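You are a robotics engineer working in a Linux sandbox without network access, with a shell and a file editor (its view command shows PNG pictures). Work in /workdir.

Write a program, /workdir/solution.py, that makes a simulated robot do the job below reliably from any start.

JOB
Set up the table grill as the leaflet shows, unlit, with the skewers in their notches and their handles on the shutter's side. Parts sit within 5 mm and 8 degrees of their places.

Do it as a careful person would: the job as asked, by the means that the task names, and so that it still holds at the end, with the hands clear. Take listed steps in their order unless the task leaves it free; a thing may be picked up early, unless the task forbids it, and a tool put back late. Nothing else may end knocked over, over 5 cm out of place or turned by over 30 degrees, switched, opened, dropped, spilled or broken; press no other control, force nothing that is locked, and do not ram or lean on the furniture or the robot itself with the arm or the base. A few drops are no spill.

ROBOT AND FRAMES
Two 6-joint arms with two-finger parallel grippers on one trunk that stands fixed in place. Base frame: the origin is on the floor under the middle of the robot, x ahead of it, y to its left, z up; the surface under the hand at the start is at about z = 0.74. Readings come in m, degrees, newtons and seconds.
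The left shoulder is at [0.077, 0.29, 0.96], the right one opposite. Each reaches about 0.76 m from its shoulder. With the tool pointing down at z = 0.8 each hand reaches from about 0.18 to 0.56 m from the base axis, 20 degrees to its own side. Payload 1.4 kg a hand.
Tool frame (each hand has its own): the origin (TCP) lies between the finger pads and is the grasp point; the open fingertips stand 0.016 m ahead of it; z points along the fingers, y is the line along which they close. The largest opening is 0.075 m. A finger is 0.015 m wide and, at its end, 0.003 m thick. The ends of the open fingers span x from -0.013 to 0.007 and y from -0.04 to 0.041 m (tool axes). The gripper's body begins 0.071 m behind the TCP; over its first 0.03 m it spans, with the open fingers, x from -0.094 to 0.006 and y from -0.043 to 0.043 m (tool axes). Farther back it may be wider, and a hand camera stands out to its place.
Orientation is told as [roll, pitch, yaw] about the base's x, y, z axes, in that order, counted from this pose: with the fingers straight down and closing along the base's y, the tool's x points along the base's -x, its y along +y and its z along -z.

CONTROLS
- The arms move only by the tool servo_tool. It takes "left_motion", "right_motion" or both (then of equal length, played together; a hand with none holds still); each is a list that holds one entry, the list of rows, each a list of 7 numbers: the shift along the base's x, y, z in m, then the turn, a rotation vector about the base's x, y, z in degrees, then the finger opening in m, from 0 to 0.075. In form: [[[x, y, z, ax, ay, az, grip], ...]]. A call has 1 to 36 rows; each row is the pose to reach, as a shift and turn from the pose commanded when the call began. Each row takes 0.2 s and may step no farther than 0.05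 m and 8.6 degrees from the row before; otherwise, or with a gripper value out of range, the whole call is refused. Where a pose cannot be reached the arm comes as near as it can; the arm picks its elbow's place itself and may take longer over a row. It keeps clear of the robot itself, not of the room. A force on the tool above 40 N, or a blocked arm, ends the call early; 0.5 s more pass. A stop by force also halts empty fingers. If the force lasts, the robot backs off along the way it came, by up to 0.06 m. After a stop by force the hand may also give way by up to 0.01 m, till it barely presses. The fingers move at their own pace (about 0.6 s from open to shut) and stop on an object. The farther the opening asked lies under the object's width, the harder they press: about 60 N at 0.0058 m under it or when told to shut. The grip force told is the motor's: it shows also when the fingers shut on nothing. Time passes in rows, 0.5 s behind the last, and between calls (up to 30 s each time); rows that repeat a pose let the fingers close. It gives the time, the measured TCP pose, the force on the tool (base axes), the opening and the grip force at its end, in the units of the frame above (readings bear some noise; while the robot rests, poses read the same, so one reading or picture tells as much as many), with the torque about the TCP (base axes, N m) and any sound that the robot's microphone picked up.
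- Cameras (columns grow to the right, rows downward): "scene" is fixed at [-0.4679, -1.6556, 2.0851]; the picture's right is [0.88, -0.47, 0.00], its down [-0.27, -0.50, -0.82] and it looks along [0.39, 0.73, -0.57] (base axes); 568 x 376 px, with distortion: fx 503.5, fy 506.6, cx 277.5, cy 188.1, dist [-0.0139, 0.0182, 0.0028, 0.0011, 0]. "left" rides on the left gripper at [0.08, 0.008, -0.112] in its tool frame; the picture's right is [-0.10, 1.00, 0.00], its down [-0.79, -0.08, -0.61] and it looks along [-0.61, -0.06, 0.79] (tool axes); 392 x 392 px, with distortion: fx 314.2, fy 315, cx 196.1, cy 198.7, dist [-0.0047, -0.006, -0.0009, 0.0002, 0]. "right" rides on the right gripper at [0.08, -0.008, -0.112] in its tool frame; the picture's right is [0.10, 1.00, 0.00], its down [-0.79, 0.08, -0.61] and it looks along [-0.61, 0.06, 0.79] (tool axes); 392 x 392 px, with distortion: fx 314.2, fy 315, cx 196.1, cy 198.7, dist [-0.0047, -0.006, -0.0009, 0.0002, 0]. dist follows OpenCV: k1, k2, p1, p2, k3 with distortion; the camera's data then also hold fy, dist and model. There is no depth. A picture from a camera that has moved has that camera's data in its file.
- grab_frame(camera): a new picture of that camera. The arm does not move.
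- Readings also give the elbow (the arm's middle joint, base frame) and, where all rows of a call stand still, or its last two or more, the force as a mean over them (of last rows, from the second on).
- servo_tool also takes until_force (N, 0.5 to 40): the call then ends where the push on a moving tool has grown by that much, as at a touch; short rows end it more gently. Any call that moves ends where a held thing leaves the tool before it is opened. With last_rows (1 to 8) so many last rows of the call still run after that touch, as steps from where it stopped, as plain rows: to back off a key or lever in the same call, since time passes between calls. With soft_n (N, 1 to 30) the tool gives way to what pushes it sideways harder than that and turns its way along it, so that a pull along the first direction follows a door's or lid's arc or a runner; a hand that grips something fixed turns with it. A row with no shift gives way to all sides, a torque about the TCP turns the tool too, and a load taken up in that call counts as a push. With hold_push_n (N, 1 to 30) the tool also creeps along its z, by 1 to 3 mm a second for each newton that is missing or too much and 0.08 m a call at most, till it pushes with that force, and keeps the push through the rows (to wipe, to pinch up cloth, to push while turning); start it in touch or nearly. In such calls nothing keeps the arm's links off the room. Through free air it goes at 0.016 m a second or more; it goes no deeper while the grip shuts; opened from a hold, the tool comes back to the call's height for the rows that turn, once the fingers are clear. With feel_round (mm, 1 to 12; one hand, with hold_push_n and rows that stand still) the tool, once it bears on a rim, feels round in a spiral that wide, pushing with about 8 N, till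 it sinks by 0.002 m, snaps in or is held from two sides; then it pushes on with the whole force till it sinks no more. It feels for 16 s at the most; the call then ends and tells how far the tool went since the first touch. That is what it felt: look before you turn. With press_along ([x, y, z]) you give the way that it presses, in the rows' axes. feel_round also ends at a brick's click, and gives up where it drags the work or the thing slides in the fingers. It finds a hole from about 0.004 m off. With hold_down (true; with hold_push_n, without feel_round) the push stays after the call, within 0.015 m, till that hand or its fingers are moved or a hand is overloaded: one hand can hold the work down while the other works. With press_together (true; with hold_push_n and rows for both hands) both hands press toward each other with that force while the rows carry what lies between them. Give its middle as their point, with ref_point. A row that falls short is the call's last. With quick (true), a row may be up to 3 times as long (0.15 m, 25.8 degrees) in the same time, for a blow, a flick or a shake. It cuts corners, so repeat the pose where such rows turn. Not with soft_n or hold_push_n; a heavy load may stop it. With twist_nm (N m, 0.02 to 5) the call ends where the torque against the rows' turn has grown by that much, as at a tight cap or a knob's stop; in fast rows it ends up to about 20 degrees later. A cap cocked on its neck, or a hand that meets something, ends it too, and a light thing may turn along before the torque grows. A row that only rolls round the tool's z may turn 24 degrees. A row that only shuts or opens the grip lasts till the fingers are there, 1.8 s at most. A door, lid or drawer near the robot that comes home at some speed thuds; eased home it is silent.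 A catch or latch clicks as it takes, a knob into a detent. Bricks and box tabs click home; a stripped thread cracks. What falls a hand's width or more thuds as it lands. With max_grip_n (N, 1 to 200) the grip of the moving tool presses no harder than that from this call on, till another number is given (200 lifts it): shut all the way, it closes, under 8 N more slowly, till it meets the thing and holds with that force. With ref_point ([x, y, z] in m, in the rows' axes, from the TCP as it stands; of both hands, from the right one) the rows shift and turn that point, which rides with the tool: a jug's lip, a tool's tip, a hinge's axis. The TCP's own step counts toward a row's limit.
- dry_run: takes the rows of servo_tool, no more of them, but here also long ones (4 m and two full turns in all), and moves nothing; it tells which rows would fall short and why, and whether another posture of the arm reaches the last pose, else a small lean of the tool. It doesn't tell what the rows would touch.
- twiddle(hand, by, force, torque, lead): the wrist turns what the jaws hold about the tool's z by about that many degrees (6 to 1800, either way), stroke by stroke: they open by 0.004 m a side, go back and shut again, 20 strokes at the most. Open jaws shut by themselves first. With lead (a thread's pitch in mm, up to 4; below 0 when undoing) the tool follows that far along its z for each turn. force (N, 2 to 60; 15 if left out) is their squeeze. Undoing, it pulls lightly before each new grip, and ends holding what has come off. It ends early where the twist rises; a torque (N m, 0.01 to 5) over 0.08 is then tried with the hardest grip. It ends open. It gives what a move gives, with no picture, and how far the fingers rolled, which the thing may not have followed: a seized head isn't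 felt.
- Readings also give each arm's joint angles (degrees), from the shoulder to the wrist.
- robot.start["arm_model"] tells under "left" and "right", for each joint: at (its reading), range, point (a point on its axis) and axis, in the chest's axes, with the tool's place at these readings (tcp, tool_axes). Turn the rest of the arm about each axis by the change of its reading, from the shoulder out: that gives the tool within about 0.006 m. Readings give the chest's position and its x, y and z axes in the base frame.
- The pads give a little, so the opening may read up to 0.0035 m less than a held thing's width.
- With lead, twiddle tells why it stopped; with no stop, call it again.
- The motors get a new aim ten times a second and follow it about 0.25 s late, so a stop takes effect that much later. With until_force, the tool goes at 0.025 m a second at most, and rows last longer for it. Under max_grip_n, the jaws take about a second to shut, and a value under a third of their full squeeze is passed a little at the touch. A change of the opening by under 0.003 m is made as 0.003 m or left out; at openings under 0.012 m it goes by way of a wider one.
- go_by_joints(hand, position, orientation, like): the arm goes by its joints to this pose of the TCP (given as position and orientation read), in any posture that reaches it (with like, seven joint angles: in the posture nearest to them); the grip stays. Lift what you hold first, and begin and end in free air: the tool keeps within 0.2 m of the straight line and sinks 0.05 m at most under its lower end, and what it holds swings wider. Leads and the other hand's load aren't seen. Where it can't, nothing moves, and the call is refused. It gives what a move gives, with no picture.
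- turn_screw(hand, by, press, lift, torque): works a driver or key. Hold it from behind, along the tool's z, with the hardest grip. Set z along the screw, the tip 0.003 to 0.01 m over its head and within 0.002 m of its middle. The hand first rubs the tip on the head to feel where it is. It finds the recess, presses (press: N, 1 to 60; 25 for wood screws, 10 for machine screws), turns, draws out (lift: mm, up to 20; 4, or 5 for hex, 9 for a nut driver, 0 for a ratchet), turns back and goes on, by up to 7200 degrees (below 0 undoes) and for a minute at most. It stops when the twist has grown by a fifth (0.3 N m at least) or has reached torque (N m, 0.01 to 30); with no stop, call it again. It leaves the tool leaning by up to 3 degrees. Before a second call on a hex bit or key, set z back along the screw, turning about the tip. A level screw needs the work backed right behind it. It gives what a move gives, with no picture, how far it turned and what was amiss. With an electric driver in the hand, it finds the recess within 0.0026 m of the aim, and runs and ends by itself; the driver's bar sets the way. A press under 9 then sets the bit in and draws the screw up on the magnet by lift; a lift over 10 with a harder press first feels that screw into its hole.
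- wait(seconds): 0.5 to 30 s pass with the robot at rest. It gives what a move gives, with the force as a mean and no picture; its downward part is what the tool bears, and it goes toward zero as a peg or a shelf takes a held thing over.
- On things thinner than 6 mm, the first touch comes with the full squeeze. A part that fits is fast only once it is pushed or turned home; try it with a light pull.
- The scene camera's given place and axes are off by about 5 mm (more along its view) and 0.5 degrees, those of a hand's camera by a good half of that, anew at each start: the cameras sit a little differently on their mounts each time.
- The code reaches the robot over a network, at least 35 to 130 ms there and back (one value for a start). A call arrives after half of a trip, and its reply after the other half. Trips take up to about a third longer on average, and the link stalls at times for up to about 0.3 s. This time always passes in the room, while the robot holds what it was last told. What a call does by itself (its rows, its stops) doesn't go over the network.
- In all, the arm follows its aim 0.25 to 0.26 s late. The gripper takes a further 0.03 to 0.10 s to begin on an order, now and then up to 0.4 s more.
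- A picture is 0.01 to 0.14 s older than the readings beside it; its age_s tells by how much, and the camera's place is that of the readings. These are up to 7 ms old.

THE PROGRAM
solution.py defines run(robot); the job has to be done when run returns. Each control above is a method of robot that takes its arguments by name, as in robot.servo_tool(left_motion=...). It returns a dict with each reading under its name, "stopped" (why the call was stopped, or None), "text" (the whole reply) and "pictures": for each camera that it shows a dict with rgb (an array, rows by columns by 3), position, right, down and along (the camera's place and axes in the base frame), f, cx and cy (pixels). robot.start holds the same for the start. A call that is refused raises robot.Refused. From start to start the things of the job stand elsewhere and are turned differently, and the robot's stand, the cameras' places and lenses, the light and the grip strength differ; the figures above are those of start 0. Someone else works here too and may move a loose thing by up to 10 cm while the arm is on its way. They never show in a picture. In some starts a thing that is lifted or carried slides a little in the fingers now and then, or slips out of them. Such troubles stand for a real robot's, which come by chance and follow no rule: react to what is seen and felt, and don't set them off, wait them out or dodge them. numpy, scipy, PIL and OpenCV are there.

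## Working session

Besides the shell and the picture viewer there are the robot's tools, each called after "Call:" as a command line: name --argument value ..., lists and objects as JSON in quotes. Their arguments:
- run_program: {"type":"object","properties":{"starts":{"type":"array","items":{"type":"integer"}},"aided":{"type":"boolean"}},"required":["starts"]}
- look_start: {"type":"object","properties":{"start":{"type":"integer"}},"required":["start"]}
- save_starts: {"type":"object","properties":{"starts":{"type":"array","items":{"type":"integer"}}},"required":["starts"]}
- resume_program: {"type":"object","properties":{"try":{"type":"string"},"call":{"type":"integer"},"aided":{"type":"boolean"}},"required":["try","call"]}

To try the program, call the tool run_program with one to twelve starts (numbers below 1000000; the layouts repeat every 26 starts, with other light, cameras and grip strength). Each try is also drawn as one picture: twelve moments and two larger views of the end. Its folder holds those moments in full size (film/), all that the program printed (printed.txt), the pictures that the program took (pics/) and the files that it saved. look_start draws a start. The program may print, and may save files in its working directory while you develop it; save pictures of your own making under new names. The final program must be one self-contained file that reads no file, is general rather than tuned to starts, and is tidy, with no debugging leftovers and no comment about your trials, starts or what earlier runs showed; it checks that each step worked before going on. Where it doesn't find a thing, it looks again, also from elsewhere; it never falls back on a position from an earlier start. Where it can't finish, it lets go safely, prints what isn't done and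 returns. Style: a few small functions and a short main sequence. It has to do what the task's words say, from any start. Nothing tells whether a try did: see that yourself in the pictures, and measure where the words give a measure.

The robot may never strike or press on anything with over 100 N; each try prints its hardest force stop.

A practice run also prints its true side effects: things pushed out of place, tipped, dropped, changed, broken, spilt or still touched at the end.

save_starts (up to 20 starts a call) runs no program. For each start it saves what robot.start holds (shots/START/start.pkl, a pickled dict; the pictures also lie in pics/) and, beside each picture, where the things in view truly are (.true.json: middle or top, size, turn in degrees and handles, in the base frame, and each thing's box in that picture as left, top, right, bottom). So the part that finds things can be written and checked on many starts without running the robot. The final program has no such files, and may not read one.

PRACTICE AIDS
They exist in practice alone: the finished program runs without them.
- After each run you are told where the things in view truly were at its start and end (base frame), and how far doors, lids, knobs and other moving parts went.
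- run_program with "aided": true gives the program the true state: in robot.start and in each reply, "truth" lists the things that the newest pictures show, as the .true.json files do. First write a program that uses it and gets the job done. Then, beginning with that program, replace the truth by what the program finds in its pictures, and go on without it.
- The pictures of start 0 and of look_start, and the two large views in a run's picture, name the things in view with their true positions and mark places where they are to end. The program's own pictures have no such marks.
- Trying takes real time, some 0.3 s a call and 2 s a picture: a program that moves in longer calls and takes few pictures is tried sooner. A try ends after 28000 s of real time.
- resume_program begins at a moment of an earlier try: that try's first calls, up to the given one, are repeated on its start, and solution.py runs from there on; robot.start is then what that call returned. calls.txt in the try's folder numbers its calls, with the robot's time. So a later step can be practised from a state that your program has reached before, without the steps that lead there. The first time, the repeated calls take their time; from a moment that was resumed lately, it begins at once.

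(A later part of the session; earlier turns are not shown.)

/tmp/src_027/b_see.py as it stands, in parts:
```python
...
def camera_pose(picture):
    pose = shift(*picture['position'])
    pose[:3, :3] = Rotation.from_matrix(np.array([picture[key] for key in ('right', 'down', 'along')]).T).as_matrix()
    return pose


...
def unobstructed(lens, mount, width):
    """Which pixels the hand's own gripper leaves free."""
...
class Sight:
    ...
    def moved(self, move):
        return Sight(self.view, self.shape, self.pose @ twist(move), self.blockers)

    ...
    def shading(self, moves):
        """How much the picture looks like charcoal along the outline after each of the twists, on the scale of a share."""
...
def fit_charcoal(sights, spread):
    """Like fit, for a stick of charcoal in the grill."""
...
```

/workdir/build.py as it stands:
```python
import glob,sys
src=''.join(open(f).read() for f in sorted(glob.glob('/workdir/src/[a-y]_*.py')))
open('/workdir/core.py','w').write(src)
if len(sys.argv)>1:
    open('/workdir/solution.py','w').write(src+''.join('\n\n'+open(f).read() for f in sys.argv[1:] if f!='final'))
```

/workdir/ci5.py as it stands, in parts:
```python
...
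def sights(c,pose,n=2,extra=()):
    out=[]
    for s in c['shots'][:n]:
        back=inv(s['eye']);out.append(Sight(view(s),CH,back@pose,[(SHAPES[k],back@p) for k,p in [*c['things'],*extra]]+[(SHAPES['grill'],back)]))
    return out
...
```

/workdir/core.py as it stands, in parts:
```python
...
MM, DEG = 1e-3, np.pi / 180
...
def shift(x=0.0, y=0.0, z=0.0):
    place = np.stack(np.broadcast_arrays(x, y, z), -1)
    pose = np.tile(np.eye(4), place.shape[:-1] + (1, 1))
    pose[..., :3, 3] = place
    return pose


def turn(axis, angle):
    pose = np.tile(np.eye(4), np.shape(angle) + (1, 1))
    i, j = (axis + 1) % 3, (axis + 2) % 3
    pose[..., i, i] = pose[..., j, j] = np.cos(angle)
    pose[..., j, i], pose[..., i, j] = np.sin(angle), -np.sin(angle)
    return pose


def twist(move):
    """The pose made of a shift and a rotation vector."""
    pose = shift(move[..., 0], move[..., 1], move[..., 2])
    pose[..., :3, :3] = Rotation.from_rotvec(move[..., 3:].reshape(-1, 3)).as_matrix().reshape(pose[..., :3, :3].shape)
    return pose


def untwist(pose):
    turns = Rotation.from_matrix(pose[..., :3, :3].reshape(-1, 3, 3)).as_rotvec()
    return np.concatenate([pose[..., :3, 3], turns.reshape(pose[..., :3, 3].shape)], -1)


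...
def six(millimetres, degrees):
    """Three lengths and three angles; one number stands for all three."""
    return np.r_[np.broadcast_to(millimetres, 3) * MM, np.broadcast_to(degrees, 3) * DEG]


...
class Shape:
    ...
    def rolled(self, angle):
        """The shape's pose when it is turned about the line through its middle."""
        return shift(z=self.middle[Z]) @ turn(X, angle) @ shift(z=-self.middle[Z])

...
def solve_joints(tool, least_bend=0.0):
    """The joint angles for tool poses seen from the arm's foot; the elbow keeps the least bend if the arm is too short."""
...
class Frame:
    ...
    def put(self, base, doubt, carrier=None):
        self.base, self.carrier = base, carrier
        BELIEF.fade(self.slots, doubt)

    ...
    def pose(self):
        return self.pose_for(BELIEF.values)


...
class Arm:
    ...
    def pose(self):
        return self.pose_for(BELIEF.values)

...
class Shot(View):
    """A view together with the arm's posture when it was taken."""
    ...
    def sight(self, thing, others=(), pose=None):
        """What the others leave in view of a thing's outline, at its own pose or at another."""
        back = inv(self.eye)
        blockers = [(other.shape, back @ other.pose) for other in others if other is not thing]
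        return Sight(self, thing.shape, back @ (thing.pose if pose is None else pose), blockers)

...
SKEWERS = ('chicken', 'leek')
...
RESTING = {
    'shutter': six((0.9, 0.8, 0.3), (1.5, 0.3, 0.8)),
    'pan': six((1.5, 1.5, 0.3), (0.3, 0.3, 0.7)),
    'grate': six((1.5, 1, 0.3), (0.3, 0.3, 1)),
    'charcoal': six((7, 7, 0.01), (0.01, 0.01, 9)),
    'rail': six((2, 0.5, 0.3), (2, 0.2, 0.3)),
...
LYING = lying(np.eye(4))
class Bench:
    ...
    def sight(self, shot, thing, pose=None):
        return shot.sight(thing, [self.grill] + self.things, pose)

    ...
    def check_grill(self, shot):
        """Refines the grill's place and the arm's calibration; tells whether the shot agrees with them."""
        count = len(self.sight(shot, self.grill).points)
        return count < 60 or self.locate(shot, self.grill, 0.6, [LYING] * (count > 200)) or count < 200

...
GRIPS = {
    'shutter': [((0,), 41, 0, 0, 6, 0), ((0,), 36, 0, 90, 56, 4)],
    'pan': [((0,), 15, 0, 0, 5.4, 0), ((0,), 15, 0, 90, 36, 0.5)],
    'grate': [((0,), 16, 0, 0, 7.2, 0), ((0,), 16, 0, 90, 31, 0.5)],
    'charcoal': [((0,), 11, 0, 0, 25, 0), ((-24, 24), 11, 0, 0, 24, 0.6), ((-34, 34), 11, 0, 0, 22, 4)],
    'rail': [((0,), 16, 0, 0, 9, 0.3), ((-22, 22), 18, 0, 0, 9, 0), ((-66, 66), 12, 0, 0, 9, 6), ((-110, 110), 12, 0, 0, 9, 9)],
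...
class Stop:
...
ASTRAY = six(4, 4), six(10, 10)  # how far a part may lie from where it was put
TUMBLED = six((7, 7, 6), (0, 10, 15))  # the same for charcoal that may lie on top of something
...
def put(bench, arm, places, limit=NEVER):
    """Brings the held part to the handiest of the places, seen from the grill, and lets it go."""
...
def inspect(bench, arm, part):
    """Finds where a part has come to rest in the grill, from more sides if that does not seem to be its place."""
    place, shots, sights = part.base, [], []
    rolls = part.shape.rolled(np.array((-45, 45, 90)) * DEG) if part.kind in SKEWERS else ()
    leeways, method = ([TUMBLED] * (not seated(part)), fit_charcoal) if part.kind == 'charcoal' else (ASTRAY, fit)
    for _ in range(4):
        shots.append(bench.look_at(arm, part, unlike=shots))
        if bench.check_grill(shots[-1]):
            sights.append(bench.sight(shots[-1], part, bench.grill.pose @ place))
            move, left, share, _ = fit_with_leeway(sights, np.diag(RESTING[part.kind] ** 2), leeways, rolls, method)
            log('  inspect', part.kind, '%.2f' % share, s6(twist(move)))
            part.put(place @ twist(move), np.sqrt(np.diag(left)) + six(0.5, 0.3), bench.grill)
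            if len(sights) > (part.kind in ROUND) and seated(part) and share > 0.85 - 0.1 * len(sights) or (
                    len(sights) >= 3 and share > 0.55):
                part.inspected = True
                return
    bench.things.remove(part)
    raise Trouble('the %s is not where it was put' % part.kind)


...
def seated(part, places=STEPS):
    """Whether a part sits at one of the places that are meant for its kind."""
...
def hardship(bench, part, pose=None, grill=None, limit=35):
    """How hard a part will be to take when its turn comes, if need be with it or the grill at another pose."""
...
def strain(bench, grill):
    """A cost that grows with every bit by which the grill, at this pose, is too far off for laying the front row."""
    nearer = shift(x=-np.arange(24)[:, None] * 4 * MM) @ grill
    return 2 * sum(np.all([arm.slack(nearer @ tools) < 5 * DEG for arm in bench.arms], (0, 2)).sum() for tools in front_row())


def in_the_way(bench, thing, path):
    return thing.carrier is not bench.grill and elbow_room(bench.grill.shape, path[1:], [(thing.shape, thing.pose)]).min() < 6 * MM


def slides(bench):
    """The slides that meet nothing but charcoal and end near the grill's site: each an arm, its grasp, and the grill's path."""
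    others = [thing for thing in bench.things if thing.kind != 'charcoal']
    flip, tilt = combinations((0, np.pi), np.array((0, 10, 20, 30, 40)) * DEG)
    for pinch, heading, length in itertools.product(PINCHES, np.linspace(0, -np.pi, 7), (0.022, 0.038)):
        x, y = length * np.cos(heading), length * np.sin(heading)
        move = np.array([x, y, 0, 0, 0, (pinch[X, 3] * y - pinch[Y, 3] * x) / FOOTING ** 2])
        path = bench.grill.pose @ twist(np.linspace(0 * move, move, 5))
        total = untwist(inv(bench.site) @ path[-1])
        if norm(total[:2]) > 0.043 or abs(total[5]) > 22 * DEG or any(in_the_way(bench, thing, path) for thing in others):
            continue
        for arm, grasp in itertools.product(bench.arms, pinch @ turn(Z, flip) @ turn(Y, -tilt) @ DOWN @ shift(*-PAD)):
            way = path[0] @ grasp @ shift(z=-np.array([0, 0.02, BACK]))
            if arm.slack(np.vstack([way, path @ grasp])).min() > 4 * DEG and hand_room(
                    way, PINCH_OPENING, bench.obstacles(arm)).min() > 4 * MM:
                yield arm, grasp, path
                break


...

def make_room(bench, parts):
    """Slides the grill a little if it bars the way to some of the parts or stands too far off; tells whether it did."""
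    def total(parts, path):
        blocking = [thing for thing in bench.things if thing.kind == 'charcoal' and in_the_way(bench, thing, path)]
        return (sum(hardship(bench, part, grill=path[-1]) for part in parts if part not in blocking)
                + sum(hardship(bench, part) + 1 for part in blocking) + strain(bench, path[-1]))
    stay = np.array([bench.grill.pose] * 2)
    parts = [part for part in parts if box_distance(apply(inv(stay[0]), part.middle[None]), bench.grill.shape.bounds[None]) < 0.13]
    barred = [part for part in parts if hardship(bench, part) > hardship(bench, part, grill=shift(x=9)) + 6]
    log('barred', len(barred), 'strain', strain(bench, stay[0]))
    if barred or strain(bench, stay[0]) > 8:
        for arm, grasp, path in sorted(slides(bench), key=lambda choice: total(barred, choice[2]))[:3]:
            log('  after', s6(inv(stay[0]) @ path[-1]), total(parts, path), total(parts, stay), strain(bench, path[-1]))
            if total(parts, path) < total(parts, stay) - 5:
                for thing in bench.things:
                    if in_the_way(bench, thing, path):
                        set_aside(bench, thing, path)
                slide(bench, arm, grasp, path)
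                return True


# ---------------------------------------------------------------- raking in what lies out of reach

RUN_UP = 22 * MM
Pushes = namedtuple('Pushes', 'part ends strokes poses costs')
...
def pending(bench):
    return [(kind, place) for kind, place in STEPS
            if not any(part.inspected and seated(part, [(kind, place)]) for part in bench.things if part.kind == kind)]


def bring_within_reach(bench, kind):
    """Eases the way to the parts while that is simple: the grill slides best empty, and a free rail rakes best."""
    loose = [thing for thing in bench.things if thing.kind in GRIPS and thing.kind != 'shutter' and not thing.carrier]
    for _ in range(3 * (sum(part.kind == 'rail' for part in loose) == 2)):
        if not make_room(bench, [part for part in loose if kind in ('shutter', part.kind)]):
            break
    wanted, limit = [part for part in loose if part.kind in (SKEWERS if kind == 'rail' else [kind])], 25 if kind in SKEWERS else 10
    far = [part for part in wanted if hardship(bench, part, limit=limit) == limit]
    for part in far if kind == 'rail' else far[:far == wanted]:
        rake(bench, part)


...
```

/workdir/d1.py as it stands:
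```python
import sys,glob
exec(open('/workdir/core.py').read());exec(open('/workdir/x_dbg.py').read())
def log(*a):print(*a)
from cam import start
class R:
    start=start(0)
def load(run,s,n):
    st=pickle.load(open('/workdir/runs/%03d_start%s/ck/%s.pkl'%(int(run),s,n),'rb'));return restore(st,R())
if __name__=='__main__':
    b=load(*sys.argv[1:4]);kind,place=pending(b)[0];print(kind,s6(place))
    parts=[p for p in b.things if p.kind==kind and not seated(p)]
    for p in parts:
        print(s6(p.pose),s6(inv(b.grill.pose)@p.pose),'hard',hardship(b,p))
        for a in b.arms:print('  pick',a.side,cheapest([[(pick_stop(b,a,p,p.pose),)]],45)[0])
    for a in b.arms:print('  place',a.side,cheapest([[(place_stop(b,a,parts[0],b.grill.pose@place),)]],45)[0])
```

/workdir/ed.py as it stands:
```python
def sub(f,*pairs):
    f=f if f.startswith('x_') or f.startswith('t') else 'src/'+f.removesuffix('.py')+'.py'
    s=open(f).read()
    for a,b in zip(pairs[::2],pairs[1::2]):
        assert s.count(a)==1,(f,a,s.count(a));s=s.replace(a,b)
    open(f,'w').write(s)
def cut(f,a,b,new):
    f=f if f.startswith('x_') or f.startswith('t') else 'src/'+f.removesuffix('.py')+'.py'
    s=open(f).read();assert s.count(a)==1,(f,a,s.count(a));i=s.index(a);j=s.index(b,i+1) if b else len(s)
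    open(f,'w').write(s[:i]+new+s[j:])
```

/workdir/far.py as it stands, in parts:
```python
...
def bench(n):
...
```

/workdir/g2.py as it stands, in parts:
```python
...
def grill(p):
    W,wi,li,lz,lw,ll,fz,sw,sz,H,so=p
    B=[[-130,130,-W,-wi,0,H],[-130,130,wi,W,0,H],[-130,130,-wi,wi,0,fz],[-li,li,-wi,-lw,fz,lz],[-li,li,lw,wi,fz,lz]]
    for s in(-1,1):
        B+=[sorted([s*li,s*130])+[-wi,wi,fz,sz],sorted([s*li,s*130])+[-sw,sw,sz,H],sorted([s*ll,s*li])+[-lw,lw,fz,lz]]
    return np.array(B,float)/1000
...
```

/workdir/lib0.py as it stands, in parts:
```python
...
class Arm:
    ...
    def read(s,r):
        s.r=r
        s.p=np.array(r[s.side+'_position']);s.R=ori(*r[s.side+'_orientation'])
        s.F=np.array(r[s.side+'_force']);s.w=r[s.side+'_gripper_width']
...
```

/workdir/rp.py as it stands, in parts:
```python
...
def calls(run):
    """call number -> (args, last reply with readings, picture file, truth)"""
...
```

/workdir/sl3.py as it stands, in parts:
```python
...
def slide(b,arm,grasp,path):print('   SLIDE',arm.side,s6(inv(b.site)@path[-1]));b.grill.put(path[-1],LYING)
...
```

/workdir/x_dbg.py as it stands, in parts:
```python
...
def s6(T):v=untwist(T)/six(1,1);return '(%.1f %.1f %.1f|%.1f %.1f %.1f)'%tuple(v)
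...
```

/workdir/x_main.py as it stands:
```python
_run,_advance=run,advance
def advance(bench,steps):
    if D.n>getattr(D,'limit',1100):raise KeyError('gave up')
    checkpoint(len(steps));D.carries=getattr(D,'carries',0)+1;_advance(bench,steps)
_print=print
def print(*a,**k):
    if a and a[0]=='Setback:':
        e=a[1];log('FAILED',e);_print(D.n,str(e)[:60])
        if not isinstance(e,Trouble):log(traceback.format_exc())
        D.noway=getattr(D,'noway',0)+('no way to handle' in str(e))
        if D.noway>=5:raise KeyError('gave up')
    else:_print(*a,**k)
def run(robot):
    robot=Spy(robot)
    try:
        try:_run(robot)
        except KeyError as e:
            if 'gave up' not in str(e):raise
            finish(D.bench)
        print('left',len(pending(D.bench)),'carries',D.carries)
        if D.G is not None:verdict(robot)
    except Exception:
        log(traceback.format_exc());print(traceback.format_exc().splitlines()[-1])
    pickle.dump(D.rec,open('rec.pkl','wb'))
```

View /workdir/view/a.png

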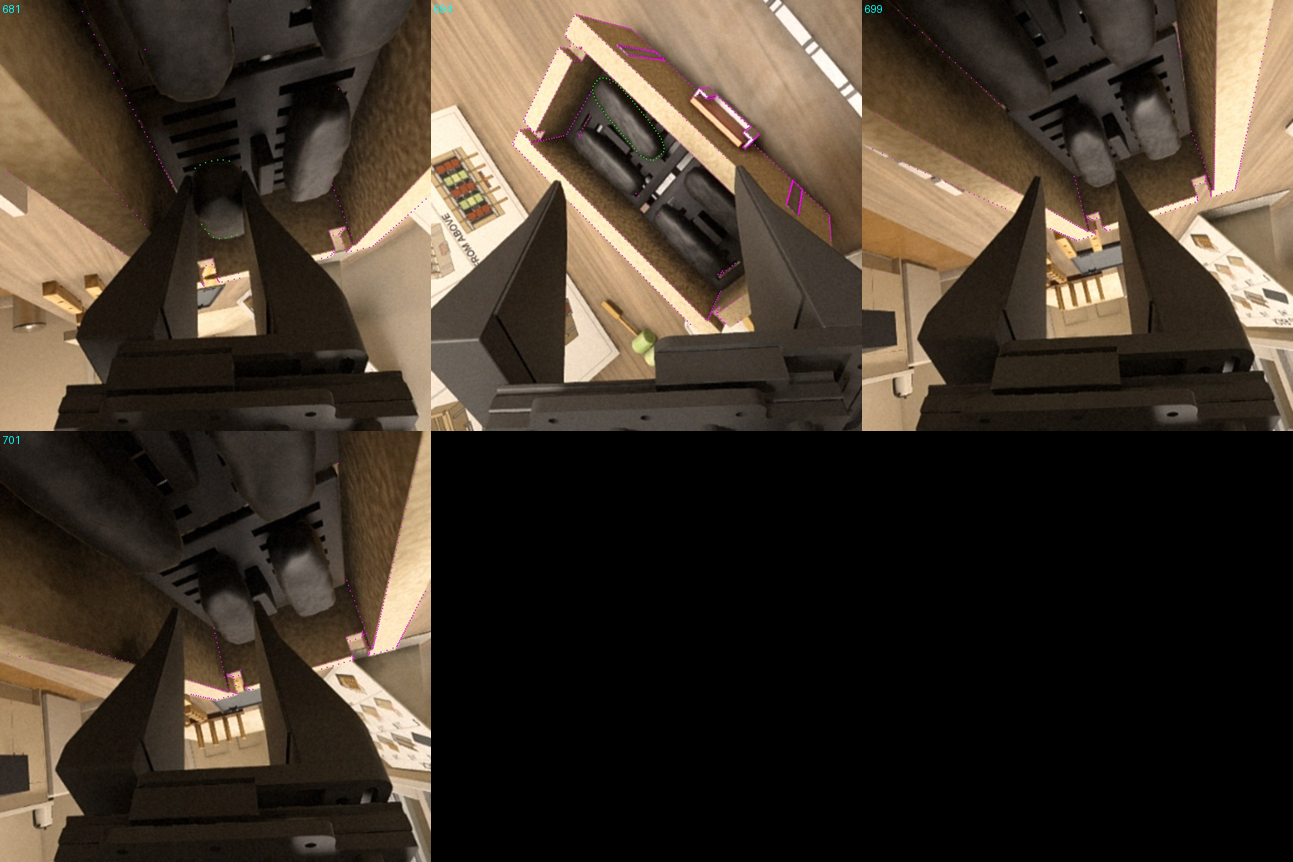

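```bash
cd /workdir && grep -n "inspect" runs/028_start179/log.txt | tail -22 | cut -c1-170; sed -n '/^def fit_with_leeway/,/^# ---/p' src/b_see.py; grep -n "def fit_charcoal" -A32 src/*.py | cut -d- -f3- | cut -c1-170; python ov.py 28 179 742 744 746
```

```text
263:[720]   inspect charcoal 1.11 (2.4 8.1 0.0|-0.0 0.0 -2.1)
264:[720]   inspected charcoal 1.11 err [ 0.1  0.5 -0.2] tilt 0 TRUE [2.3 7.6 0.2] yaw -3 tilt 0
293:[742]   inspect charcoal 0.78 (5.0 8.6 -0.0|-0.0 0.0 -2.8)
296:[744]   inspect charcoal 0.65 (-1.7 -12.1 0.0|-0.0 -0.0 -0.9)
299:[746]   inspect charcoal 0.61 (1.5 -12.2 0.0|0.0 0.0 -2.1)
300:[746]   inspected charcoal 0.61 err [ -1.8 -19.5  -0.2] tilt 0 TRUE [3.2 7.4 0.2] yaw -3 tilt 0
310:[753]   inspect charcoal 0.48 (-2.3 0.3 0.0|0.0 -0.0 0.5)
313:[755]   inspect charcoal 0.53 (-0.1 -0.1 0.0|-0.0 -0.0 1.2)
316:[757]   inspect charcoal 0.67 (-0.7 0.9 -2.7|-0.0 7.7 5.2)
317:[757]   inspected charcoal 0.59/0.67 err [ -0.9 -18.7  -3. ] tilt 0 TRUE [3.2 7.4 0.2] yaw -3 tilt 0
374:[807]   inspect charcoal 0.97 (3.8 -1.0 -0.0|-0.0 -0.0 -3.0)
377:[809]   inspect charcoal 0.83 (3.8 -1.2 0.0|-0.0 -0.0 -2.5)
380:[811]   inspect charcoal 0.73 (-0.9 -0.8 0.0|-0.0 -0.0 -0.1)
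381:[811]   inspected charcoal 0.73/0.75 err [ -1.8 -19.5  -2.9] tilt 0 TRUE [3.2 7.4 0.2] yaw -3 tilt 0
443:[863]   inspect charcoal 0.92 (2.8 1.4 -4.1|-0.0 10.8 1.7)
446:[865]   inspect charcoal 0.72 (-0.7 0.2 0.0|-0.0 0.0 0.9)
449:[867]   inspect charcoal 0.69 (-0.6 0.1 0.0|0.0 0.0 1.3)
450:[867]   inspected charcoal 0.69/0.68 err [ -2.4 -19.4  -2.8] tilt 0 TRUE [3.2 7.4 0.2] yaw -3 tilt 0
505:[911]   inspect charcoal 0.74 (13.8 -0.3 0.0|-0.0 -0.0 -5.8)
508:[913]   inspect charcoal 0.65 (2.7 0.4 0.0|-0.0 0.0 -2.9)
511:[915]   inspect charcoal 0.72 (2.8 0.6 -0.0|-0.0 -0.0 -1.9)
512:[915]   inspected charcoal 0.72/0.70 err [  0.4 -18.7  -3.2] tilt 0 TRUE [3.2 7.4 0.2] yaw -3 tilt 0
def fit_with_leeway(sights, spread, leeways, jumps=(), method=fit):
    """A fit, and by which of the leeways it takes the shape to have moved: by none, unless that fits clearly better.

    The jumps are other poses in which the shape may lie, seen from the expected one.
    """
    best, merit, still = None, -1, np.zeros(6)
    for penalty, leeway, jump in [(0, still, still), *((0.06, still, jump) for jump in map(untwist, jumps)),
                                  *((0.08 * rank, leeway, still) for rank, leeway in enumerate(leeways, 1))]:
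        if merit < 1 - penalty:
            move, left, share = method([sight.moved(jump) for sight in sights], spread + np.diag(leeway ** 2))
            if share - penalty > merit:
                best, merit = (untwist(twist(jump) @ twist(move)), left, share, leeway), share - penalty
    return best


def fit_charcoal(sights, spread):
    """Like fit, for a stick of charcoal in the grill."""
    best, root = np.zeros((1, 6)), np.linalg.cholesky(spread)
    for scale in (1, 0.3, 0.15, 0.1):
        tries = np.resize(best, (600, 6)) + scale * RNG.normal(size=(600, 6)) @ root.T
        seen = [sight for sight in (sight.moved(best[0]) for sight in sights) if len(sight.points) >= 12]
        scores = sum(sight.shading(tries - best[0]) for sight in seen) / len(sights)
        scores = scores - 0.023 * np.sum(tries @ inv(spread) * tries, 1)
        best = tries[np.argsort(-scores)[:int(12 + 20 * scale)]]
    return np.median(best, 0), spread / 36, scores.max()


def rough_fits(sights, spread):
    """A few unlike twists, out of many drawn from the spread (a covariance), that lay the outline on edges."""
    sights, best = [sight for sight in sights if len(sight.points) >= 12], np.zeros((1, 6))
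    for level, scale, count in ((0, 1.3, 1500), (0, 0.35, 600), (1, 0.2, 600), (1, 0.1, 600)) * bool(sights):
        tries = np.resize(best, (count, 6)) + scale * RNG.normal(size=(count, 6)) @ np.linalg.cholesky(spread).T
        scores = sum(sight.scores(level, tries) for sight in sights) * (1 - 0.004 * np.sum(tries @ inv(spread) * tries, 1))
        tries, best = tries[np.argsort(-scores)], []
        pixels = np.hstack([project(s.view.picture, apply(s.pose @ twist(tries), s.shape.foot)) for s in sights])
        while len(tries) and len(best) < 20:
            best.append(tries[0])
            unlike = norm(pixels - pixels[0], axis=2).mean(1) > 4
            tries, pixels = tries[unlike], pixels[unlike]
    return best[:5]


def fine_fit(sights, spread, start):
    move, firmness = np.r_[start, 0], inv(block_diag(spread, 1))
    poses, sights = [sight.pose for sight in sights], [sight.moved(start) for sight in sights]
    for reach in (4, 3, 2, 2, 1.5):
        nudged = move + 1e-5 * np.eye(8, 7, -1)
        rows = [sight.misfits(pose @ twist(nudged[:, :6]), nudged[:, 6], reach)
                for pose, sight in zip(poses, sights) if len(sight.points) >= 12]
        if not rows:
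            return np.zeros(6), spread, 0.0
        rows = np.vstack(rows)
        slopes, (offsets, weights, votes), step = rows[:, :7] / 1e-5, rows[:, 7:].T, np.zeros(7)
        for _ in range(5):
            misfit = offsets - slopes @ step
            trust = weights / (1 + (misfit / (0.35 * reach)) ** 2)
            left = inv(slopes.T * trust @ slopes + firmness)
            step = left @ (slopes.T @ (trust * offsets) - firmness @ move)
        move = move + step
    return move[:6], left[:6, :6], np.average((weights > 0) & (np.abs(misfit) < 1), weights=votes)
src/b_see.py:166:def fit_charcoal(sights, spread):
    """Like fit, for a stick of charcoal in the grill."""
    best, root = np.zeros((1, 6)), np.linalg.cholesky(spread)
    for scale in (1, 0.3, 0.15, 0.1):
        tries = np.resize(best, (600, 6)) + scale * RNG.normal(size=(600, 6)) @ root.T
        seen = [sight for sight in (sight.moved(best[0]) for sight in sights) if len(sight.points) >= 12]
        scores = sum(sight.shading(tries - best[0]) for sight in seen) / len(sights)
        scores = scores - 0.023 * np.sum(tries @ inv(spread) * tries, 1)
        best = tries[np.argsort(-scores)[:int(12 + 20 * scale)]]
    return np.median(best, 0), spread / 36, scores.max()


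def rough_fits(sights, spread):
    """A few unlike twists, out of many drawn from the spread (a covariance), that lay the outline on edges."""
    sights, best = [sight for sight in sights if len(sight.points) >= 12], np.zeros((1, 6))
    for level, scale, count in ((0, 1.3, 1500), (0, 0.35, 600), (1, 0.2, 600), (1, 0.1, 600)) * bool(sights):
        tries = np.resize(best, (count, 6)) + scale * RNG.normal(size=(count, 6)) @ np.linalg.cholesky(spread).T
        scores = sum(sight.scores(level, tries) for sight in sights) * (1 - 0.004 * np.sum(tries @ inv(spread) * tries, 1))
        tries, best = tries[np.argsort(-scores)], []
        pixels = np.hstack([project(s.view.picture, apply(s.pose @ twist(tries), s.shape.foot)) for s in sights])
        while len(tries) and len(best) < 20:
            best.append(tries[0])
            unlike = norm(pixels - pixels[0], axis=2).mean(1) > 4
            tries, pixels = tries[unlike], pixels[unlike]
    return best[:5]


def fine_fit(sights, spread, start):
    move, firmness = np.r_[start, 0], inv(block_diag(spread, 1))
    poses, sights = [sight.pose for sight in sights], [sight.moved(start) for sight in sights]
    for reach in (4, 3, 2, 2, 1.5):
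        nudged = move + 1e-5 * np.eye(8, 7, -1)
        rows = [sight.misfits(pose @ twist(nudged[:, :6]), nudged[:, 6], reach)
```

View /workdir/view/a.png

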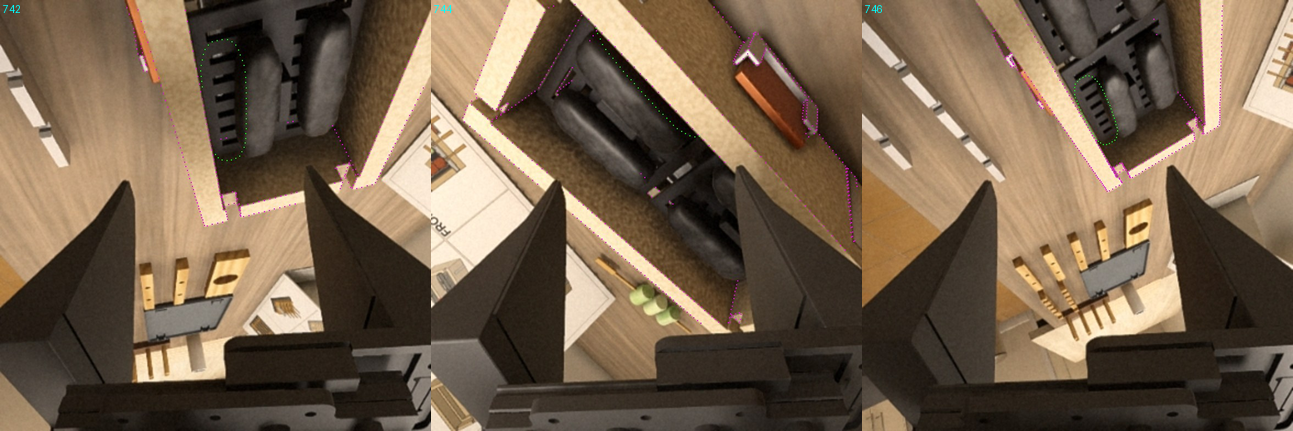

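```bash
cd /workdir && export OMP_NUM_THREADS=1 && grep -n "def shading" -B2 -A22 src/b_see.py | cut -d- -f2- | cut -c1-170; sed -n '/^class Sight/,/def scores/p' src/b_see.py; ls runs/028_start179/pics | tail -3; ls *.py | tr '\n' ' '; cat fo1.py | head -20 | cut -c1-250
```

```text
        return sum(lookup(edges, pixels[:, bins == k]).sum(1) for k, edges in enumerate(self.view.edge_maps[level]))

125:    def shading(self, moves):
        """How much the picture looks like charcoal along the outline after each of the twists, on the scale of a share."""
        outs, (out, along) = unit(self.swells), combinations(np.arange(-9, 5, 1.5) * MM, (-MM, 0, MM))
        ways = unit(np.cross(outs, self.points - inv(self.pose)[:3, 3]))
        points = self.points[:, None] + out[:, None] * outs[:, None] + along[:, None] * ways[:, None]
        pixels = np.float32(project(self.view.picture, apply(self.pose @ twist(moves), points.reshape(-1, 3))))
        light = cv2.remap(self.view.logs.mean(-1), pixels, None, cv2.INTER_LINEAR, borderMode=cv2.BORDER_REPLICATE)
        light = light.reshape(len(moves), -1, 10, 3)
        rise, across = np.tanh(np.diff(light.mean(-1)) / 0.2), np.tanh(abs(light[..., :-1, 2] - light[..., :-1, 0]) / 0.3)
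        return (rise @ SHADING[0] + abs(rise) @ SHADING[1] + across @ SHADING[2]) @ self.votes / self.votes.mean() / 950

    def misfits(self, poses, swells, reach):
        """For each point: how a step from the first pose and swell to each later one moves it across the outline, how far
        off the nearest edge lies, how far that can be trusted, and its votes."""
        pixels = project(self.view.picture, apply(poses, self.points + swells[:, None, None] * self.swells))
        offsets, found = self.view.nearest_edges(pixels[0], self.normals, reach)
        steps = np.sum((pixels[1:] - pixels[0]) * self.normals, -1) / np.sum(self.normals ** 2, -1)
        return np.c_[steps.T, offsets, found * self.weights * min(2, 300 / len(found)), self.votes]


def fit(sights, spread):
    """The twist that lays a shape on the pictures, its covariance, and the share of the outline that fits."""
    return max((fine_fit(sights, spread, start) for start in [np.zeros(6), *rough_fits(sights, spread)]),
class Sight:
    """The outline of a shape in a view. The shape's pose is given in the camera's frame, as are those of the blockers."""

    def __init__(self, view, shape, pose, blockers):
        self.view, self.shape, self.pose, self.blockers = view, shape, pose, blockers
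        points, ways, swells = shape.outline(inv(pose)[:3, 3])
        seen = lookup(view.free, project(view.picture, apply(pose, points)))
        for other, place in [(shape, pose), *blockers]:
            local, eye = apply(inv(place) @ pose, points), inv(place)[:3, 3]
            if other is shape or hidden(local[seen], eye, other.bounds[None]).any():
                seen[seen] = ~hidden(local[seen], eye, other.cores)
        self.points, self.swells, rough = points[seen], swells[seen], np.flatnonzero(seen) >= shape.edges.shape[1]
        along = np.diff(project(view.picture, apply(pose, self.points + np.multiply.outer((0, MM), ways[seen]))), axis=0)[0]
        normals, self.weights = unit(along)[:, ::-1] * (-1, 1), np.minimum(norm(along, axis=1), 1) + 1e-9
        # A lump's contour may be some pixels off; points that run in a rare direction have more votes.
        self.normals = normals * (1 + rough * 0.6 * MM * view.picture['f'] / norm(apply(pose, self.points), axis=1))[:, None]
        rarity = np.sum(normals @ inv(normals.T * self.weights @ normals + 3 * np.eye(2)) * normals, 1)
        self.votes = np.sqrt(self.weights) * (1 + self.weights.sum() * rarity)

    def moved(self, move):
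        return Sight(self.view, self.shape, self.pose @ twist(move), self.blockers)

    def scores(self, level, moves):
996_right.png
998_right.json
998_right.png
build.py c1.py c2.py c3.py cam.py ch.py ch2.py ch3.py ch4.py ch5.py ch6.py ch7.py ci.py ci2.py ci3.py ci4.py ci5.py ci6.py ci7.py core.py cs.py cs2.py cs3.py cs4.py cs5.py d1.py drawlay.py ds.py e1.py e2.py e3.py ed.py en.py f1.py f2.py far.py far2.py far3.py far4.py far5.py far6.py fo1.py g1.py g2.py g3.py g4.py g5.py g6.py hl.py hs.py ins.py j1.py j2.py kin.py l1.py l2.py l3.py lay.py lg.py lib0.py mkins.py mklay.py mv.py ov.py p1.py p2.py pc.py pg.py ph1.py ph2.py ph3.py plot.py replay.py res.py rk1.py rk2.py rk3.py rk4.py rk5.py rk6.py rk7.py ro1.py ro2.py rp.py rpl.py sheet.py sk1.py sk2.py sk3.py sk4.py sk5.py sl1.py sl2.py sl3.py solution.py st1.py st2.py st3.py st4.py st5.py sv1.py sv2.py sv3.py sv4.py t1.py t10.py t11.py t12.py t13.py t14.py t15.py t16.py t16s.py t2.py t3.py t4.py t5.py t6.py t7.py t8.py t9.py truth.py u1.py u2.py u3.py u4.py u5.py x_dbg.py x_fric.py x_main.py x_res.py x_shv.py x_survey.py x_tow.py import sys
exec(open('/workdir/far.py').read().split("if __name__=='__main__':\n  for n in range")[0])
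def detect(shots,site,wanted,screens,*a):
    a=shots[0].arm;print('   ',np.mean(in_sight(a,a.pose[None],apply(site,SHAPES[wanted[0]].skin),b.screens())>0).round(2),s6(a.pose),project(a.lens,apply(inv(a.camera.pose),site[None,:3,3])));return [(0,site,1)]
for n in (16,23):
  out=[];b=bench(n);rail=next(t for t in b.things if t.kind=='rail');print(s6(b.grill.pose))
  pick,end,grip=pick_up(b,lambda:plan_carry(b,[rail],b.grill.pose@STEPS[8][1]));print(pick.arm.side,s6(inv(pick.arm.pose)@rail.pose))
  for p in b.things:
    if p.kind in ROUND and p.middle[0]>.73:
        print(p.kind,p.middle*1000)
        try:follow(b,pick.arm,p,p.pose)
        except Trouble as e:print(e)
```

```bash
cd /workdir && export OMP_NUM_THREADS=1 && cat > in1.py <<'E'
import sys,json
exec(open('/workdir/d1.py').read().split("if __name__")[0])
from PIL import Image
def shot_at(b,run,s,n):
    f=glob.glob('/workdir/runs/%03d_start%s/pics/%03d_*.json'%(int(run),s,n))[0];side=f.split('_')[-1][:-5]
    a=next(a for a in b.arms if a.side==side);p=dict(a.lens);p.update({k:(np.array(v) if isinstance(v,list) else v) for k,v in json.load(open(f)).items()});p['rgb']=np.array(Image.open(f[:-4]+'png').convert('RGB'))
    a.joints=solve_joints(inv(a.foot.base)@camera_pose(p)@inv(a.camera.base))
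    return Shot(a,p,unobstructed(p,inv(a.pose)@a.camera.pose,a.width))
if __name__=='__main__':
    b=load(28,179,746);part=[t for t in b.things if t.kind=='charcoal' and not seated(t)][0];place=pending(b)[0][1];print(s6(part.base))
    place=place@turn(Z,np.pi*(part.base[X,X]<0));sights=[]
    for n in(742,744,746):
        sh=shot_at(b,28,179,n);print(b.check_grill(sh));s=b.sight(sh,part,b.grill.pose@place);sights.append(s)
        for y in range(-15,12,3):
            m=six((3,y,0),(0,0,-3));t=s.moved(m);print('%d:%.2f(%d)'%(y,t.shading(np.zeros((1,6)))[0],len(t.points)),end=' ')
        print()
        for k in range(3):m,_,sc=fit_charcoal(sights,np.diag(RESTING['charcoal']**2));print('   ',s6(twist(m)),'%.2f'%sc)
E
python in1.py 2>&1 | grep -v " loc "; ls runs/028_start179/pics | grep "^74"; grep -n "^SHADING" -B2 -A5 src/b_see.py
```

```text
(57.5 -35.7 51.3|0.0 0.0 -2.1)
Traceback (most recent call last):
  File "/workdir/in1.py", line 13, in <module>
    sh=shot_at(b,28,179,n);print(b.check_grill(sh));s=b.sight(sh,part,b.grill.pose@place);sights.append(s)
  File "/workdir/in1.py", line 5, in shot_at
    f=glob.glob('/workdir/runs/%03d_start%s/pics/%03d_*.json'%(int(run),s,n))[0];side=f.split('_')[-1][:-5]
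      ~~~~~~~~~~~~~~~~~~~~~~~~~~~~~~~~~~~~~~~~~~~~~~~~~~~~~~~~~~~~~~~~~~~~~~~^^^
IndexError: list index out of range
741_left.json
741_left.png
745_left.json
745_left.png
41-# Charcoal is as dark as the grates, but it darkens towards its contour and hides their slots. What speaks for it, every
42-# 1.5 mm from well inside the contour to just outside: a rise in brightness, an edge along it, and an edge across it.
43:SHADING = np.array([(-4, -4, -5, -4, 2, 5, 3, 2, 2), (0, 0, -2, -1, 2, 4, 8, 5, 0), (0, 0, 0, -2, -6, -6, -2, 2, 1)])
44-
45-
46-class View:
47-    """A picture of a hand camera, and the means to fit shapes to it."""
48-
```

```bash
cd /workdir && export OMP_NUM_THREADS=1 && ls runs/028_start179/pics | grep png | sort -n | tr '\n' ' ' | cut -c1-1500; echo; sed -n '738,750p' runs/028_start179/calls.txt; head -5 runs/028_start179/calls.txt
```

```text
618_left.png 622_left.png 624_left.png 631_left.png 639_left.png 641_left.png 649_left.png 652_left.png 660_left.png 662_left.png 670_left.png 672_left.png 673_left.png 676_left.png 680_left.png 689_right.png 692_right.png 695_right.png 698_right.png 700_right.png 706_right.png 709_right.png 713_right.png 715_right.png 721_left.png 725_left.png 727_left.png 734_left.png 737_left.png 741_left.png 745_left.png 750_left.png 752_left.png 754_left.png 756_left.png 760_left.png 762_left.png 772_left.png 777_left.png 779_left.png 781_left.png 783_left.png 786_left.png 788_left.png 799_left.png 804_left.png 806_left.png 808_left.png 810_left.png 815_right.png 817_right.png 819_right.png 822_right.png 824_right.png 826_right.png 828_right.png 830_right.png 832_right.png 834_right.png 836_right.png 839_left.png 841_left.png 843_left.png 845_left.png 847_left.png 849_left.png 851_left.png 853_left.png 855_left.png 857_left.png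 859_left.png 861_left.png 863_left.png 866_left.png 871_right.png 873_right.png 875_right.png 877_right.png 879_right.png 881_right.png 883_right.png 885_right.png 887_right.png 889_right.png 891_right.png 893_right.png 896_left.png 898_left.png 900_left.png 902_left.png 904_left.png 906_left.png 908_left.png 910_left.png 913_left.png 915_left.png 917_left.png 919_left.png 921_left.png 923_left.png 928_right.png 930_right.png 932_right.png 934_right.png 936_right.png 938_right.png 940_right.png 942_right.png 944_right.png 946_right.png 950_left.png 952_left.png 95

738 1607.1 s servo_tool
739 1608.9 s servo_tool
740 1610.8 s servo_tool
741 1612.5 s servo_tool
742 1612.6 s grab_frame
743 1618.3 s servo_tool
744 1618.4 s grab_frame
745 1625.1 s servo_tool
746 1625.2 s grab_frame
747 1658.3 s servo_tool
748 1658.4 s grab_frame
749 1659.7 s servo_tool
750 1660.5 s servo_tool
1 2.3 s servo_tool
2 3.9 s servo_tool
3 4.0 s grab_frame
4 8.2 s servo_tool
5 8.3 s grab_frame
```

```bash
cd /workdir && export OMP_NUM_THREADS=1 && PYTHONPATH=. python - <<'E'
s=open('in1.py').read()
s=s.replace("f=glob.glob('/workdir/runs/%03d_start%s/pics/%03d_*.json'%(int(run),s,n))[0];","d='/workdir/runs/%03d_start%s/'%(int(run),s);calls=[int(l.split()[0]) for l in open(d+'calls.txt') if 'grab_frame' in l];fs=sorted(glob.glob(d+'pics/*.json'),key=lambda f:int(f.split('/')[-1].split('_')[0]))\n    f=fs[calls.index(n)-len(calls)];")
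open('in1.py','w').write(s)
E
python in1.py 2>&1 | grep -v " loc "
```

```text
(57.5 -35.7 51.3|0.0 0.0 -2.1)
True
-15:0.34(36) -12:0.52(46) -9:0.08(56) -6:-0.24(56) -3:-0.13(56) 0:-0.10(56) 3:0.08(57) 6:0.59(57) 9:0.75(53) 
    (3.7 7.9 -0.0|0.0 0.0 -3.4) 0.79
    (3.2 7.7 0.0|0.0 0.0 -3.3) 0.77
    (3.6 7.8 0.0|0.0 0.0 -3.3) 0.78
True
-15:0.52(28) -12:0.76(30) -9:0.45(32) -6:-0.13(34) -3:-0.43(36) 0:-0.26(38) 3:0.08(40) 6:0.38(44) 9:0.71(56) 
    (-0.4 -11.9 -0.0|0.0 -0.0 0.8) 0.63
    (-1.6 -12.2 -0.0|0.0 0.0 -0.6) 0.64
    (-1.7 -12.1 0.0|-0.0 -0.0 -0.4) 0.62
True
-15:0.36(40) -12:0.75(52) -9:0.34(52) -6:-0.13(52) -3:-0.25(52) 0:-0.17(52) 3:0.01(52) 6:0.48(52) 9:0.78(48) 
    (0.3 -12.1 -0.0|0.0 -0.0 -1.4) 0.63
    (0.3 -12.0 -0.0|0.0 0.0 -1.6) 0.60
    (1.3 -12.1 0.0|0.0 0.0 -1.5) 0.62
```

```bash
cd /workdir && export OMP_NUM_THREADS=1 && PYTHONPATH=. python - <<'E'
from ed import *
sub('h_hand','''    rolls = part.shape.rolled(np.array((-45, 45, 90)) * DEG) if part.kind in SKEWERS else ()
    leeways, method = ([TUMBLED] * (not seated(part)), fit_charcoal) if part.kind == 'charcoal' else (ASTRAY, fit)
''','''    leeways, jumps, method = ASTRAY, part.shape.rolled(np.array((-45, 45, 90)) * DEG) if part.kind in SKEWERS else (), fit
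    if part.kind == 'charcoal':
        leeways, jumps, method = [TUMBLED] * (not seated(part)), shift(y=np.array((-9, 9)) * MM), fit_charcoal
''',"leeways, rolls, method)","leeways, jumps, method)")
sub('i_slide','''def slides(bench):
    """The slides that meet nothing but charcoal and end near the grill's site: each an arm, its grasp, and the grill's path."""''',
'''def displacement(bench, grill):
    """How far from its site the grill is at this pose, in units of what it may be in the end."""
    move = untwist(inv(bench.site) @ grill)
    return max(norm(move[:2]) / 0.043, abs(move[5]) / (22 * DEG))


def slides(bench, headings, limit):
    """The slides that meet nothing but charcoal and keep the displacement in bounds: each an arm, its grasp, and the path."""''',
"np.linspace(0, -np.pi, 7), (0.022, 0.038)):","headings, (0.022, 0.038)):",
'''        total = untwist(inv(bench.site) @ path[-1])
        if norm(total[:2]) > 0.043 or abs(total[5]) > 22 * DEG or any(in_the_way(bench, thing, path) for thing in others):''',
'''        if displacement(bench, path[-1]) > limit or any(in_the_way(bench, thing, path) for thing in others):''',
"def make_room(bench, parts):","def make_room(bench, parts, limit):",
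"+ strain(bench, path[-1]))\n    stay","+ strain(bench, path[-1]) * (limit > 1)\n                + 2 * (displacement(bench, path[-1]) > 1))\n    stay",
'''    if barred or strain(bench, stay[0]) > 8:
        for arm, grasp, path in sorted(slides(bench), key=lambda choice: total(barred, choice[2]))[:3]:''',
'''    if barred or limit > 1 and strain(bench, stay[0]) > 6:
        choices = slides(bench, np.arange(0, -181, -30) * DEG, limit)
        for arm, grasp, path in sorted(choices, key=lambda choice: total(barred, choice[2]))[:3]:''',
"total(parts, stay) - 5:","total(parts, stay) - 4:",
'''

# ---------------------------------------------------------------- raking in''','''

def slide_back(bench):
    """Slides the grill back until it stands near enough to its site."""
    for _ in range(5):
        if (now := displacement(bench, bench.grill.pose)) > 1.04:
            choices = slides(bench, np.arange(0, 360, 30) * DEG, now - 0.1)
            slide(bench, *min(choices, key=lambda choice: abs(displacement(bench, choice[2][-1]) - 0.8)))


# ---------------------------------------------------------------- raking in''')
sub('j_main','''    for _ in range(3 * (sum(part.kind == 'rail' for part in loose) == 2)):
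        if not make_room(bench, [part for part in loose if kind in ('shutter', part.kind)]):
            break
''','''    if sum(part.kind == 'rail' for part in loose) == 2:
        if kind == 'rail':
            slide_back(bench)
        for _ in range(4):
            if not make_room(bench, [part for part in loose if kind in ('shutter', part.kind)], 1 if kind == 'rail' else 2):
                break
''')
E
python build.py x_dbg.py x_main.py; cat sl3.py | cut -c1-250; python in1.py 2>&1 | grep -v " loc " | head -1
```

```text
import sys
exec(open('/workdir/far.py').read().split("if __name__=='__main__':\n  for n in range")[0])
def log(*a):
    if a[0] in('barred','  after'):print('    ',*a,flush=True)
def slide(b,arm,grasp,path):print('   SLIDE',arm.side,s6(inv(b.site)@path[-1]));b.grill.put(path[-1],LYING)
_sa=set_aside
def set_aside(b,p,path):_sa(b,p,path);print('   ASIDE',p.middle*1000)
for n in map(int,sys.argv[1:]):
    out=[];b=bench(n);t=time.time();print(n)
    bring_within_reach(b,'shutter')
    print('  ',[(p.kind,round(float(h),1)) for p in b.things if p.kind in GRIPS and (h:=hardship(b,p))>6],'%.0fs'%(time.time()-t),flush=True)
(57.5 -35.7 51.3|0.0 0.0 -2.1)
```

```bash
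cd /workdir && export OMP_NUM_THREADS=1 && cat > sl4.py <<'E'
import sys
exec(open('/workdir/far.py').read().split("if __name__=='__main__':\n  for n in range")[0])
def log(*a):pass
def slide(b,arm,grasp,path):b.grill.put(path[-1],LYING);print('   SLIDE',arm.side,s6(inv(b.site)@path[-1]),'%.2f'%displacement(b,path[-1]),'strain',strain(b,path[-1]),flush=True)
_sa=set_aside
def set_aside(b,p,path):_sa(b,p,path);print('   ASIDE',p.middle*1000)
def rake(b,p):print('   RAKE',p.kind)
for n in map(int,sys.argv[1:]):
    out=[];b=bench(n);t=time.time();s=strain(b,b.grill.pose);print(n,'strain',s,flush=True)
    if s<=6 and n not in(1,11,15,24):continue
    bring_within_reach(b,'shutter')
    print('  ',[(p.kind,round(float(h),1)) for p in b.things if p.kind in GRIPS and (h:=hardship(b,p))>6],'%.0fs'%(time.time()-t),flush=True)
    b.things=[t for t in b.things if t.kind not in('charcoal','pan','grate','shutter')]
    bring_within_reach(b,'rail')
    print('  ',[(p.kind,round(float(h),1)) for p in b.things if p.kind in GRIPS and (h:=hardship(b,p))>6],'%.0fs'%(time.time()-t),flush=True)
E
timeout 500 python sl4.py 23 8 1 11 0 2 3 4 5 6 7 9 10 > /tmp/o1 2>&1 & timeout 500 python sl4.py 16 15 24 12 13 14 17 18 19 20 21 22 25 > /tmp/o2 2>&1; wait; cat /tmp/o1 /tmp/o2
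```

```text
23 strain 40
   ASIDE [489.752 459.309 751.5  ]
   SLIDE left (0.0 -38.0 0.0|0.0 0.0 21.5) 0.98 strain 0
   [('charcoal', 35.0), ('leek', 35.0)] 42s
   RAKE leek
   [('leek', 35.0)] 46s
8 strain 42
   ASIDE [527.542 373.456 751.5  ]
   SLIDE right (11.0 -19.1 0.0|0.0 0.0 -16.4) 0.75 strain 12
   ASIDE [451.838 376.193 751.5  ]
   SLIDE right (19.9 -56.0 0.0|0.0 0.0 -8.6) 1.38 strain 0
   [('leek', 6.5), ('chicken', 14.1)] 39s
   SLIDE right (-9.8 -32.3 0.0|0.0 0.0 -11.4) 0.78 strain 12
   RAKE chicken
   [('leek', 6.5), ('chicken', 14.1)] 45s
1 strain 0
   SLIDE left (19.1 -11.0 0.0|0.0 0.0 7.8) 0.51 strain 0
   [] 106s
   [] 109s
11 strain 0
   SLIDE left (11.0 -19.1 0.0|0.0 0.0 -16.4) 0.75 strain 0
   [('charcoal', 9.4), ('leek', 6.9)] 107s
   [('leek', 6.9)] 110s
0 strain 0
2 strain 0
3 strain 0
4 strain 0
5 strain 0
6 strain 0
7 strain 0
9 strain 0
10 strain 0
16 strain 42
   ASIDE [422.412 353.048 751.5  ]
   SLIDE right (-19.0 -32.9 0.0|0.0 0.0 -28.4) 1.29 strain 4
   [('charcoal', 35.0), ('leek', 35.0)] 32s
   SLIDE right (-20.1 5.1 0.0|0.0 0.0 -17.6) 0.80 strain 30
   RAKE leek
   [('leek', 35.0)] 37s
15 strain 0
   SLIDE left (-32.9 -19.0 0.0|0.0 0.0 -2.7) 0.88 strain 0
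   [] 84s
   [] 86s
24 strain 0
   SLIDE left (-22.0 0.0 0.0|0.0 0.0 -9.0) 0.51 strain 0
   [] 50s
   [] 53s
12 strain 0
13 strain 0
14 strain 0
17 strain 0
18 strain 0
19 strain 0
20 strain 0
21 strain 0
22 strain 0
25 strain 0
```

```bash
cd /workdir && PYTHONPATH=. python - <<'E'
from ed import *
sub('i_slide',"key=lambda choice: abs(displacement(bench, choice[2][-1]) - 0.8)))","key=lambda choice: (max(displacement(bench, choice[2][-1]), 0.95), strain(bench, choice[2][-1]))))")
E
python build.py x_dbg.py x_main.py; cp -r src /tmp/src_029; python -c "
import ast;ast.parse(open('solution.py').read())"
```

```text
(no output)
```

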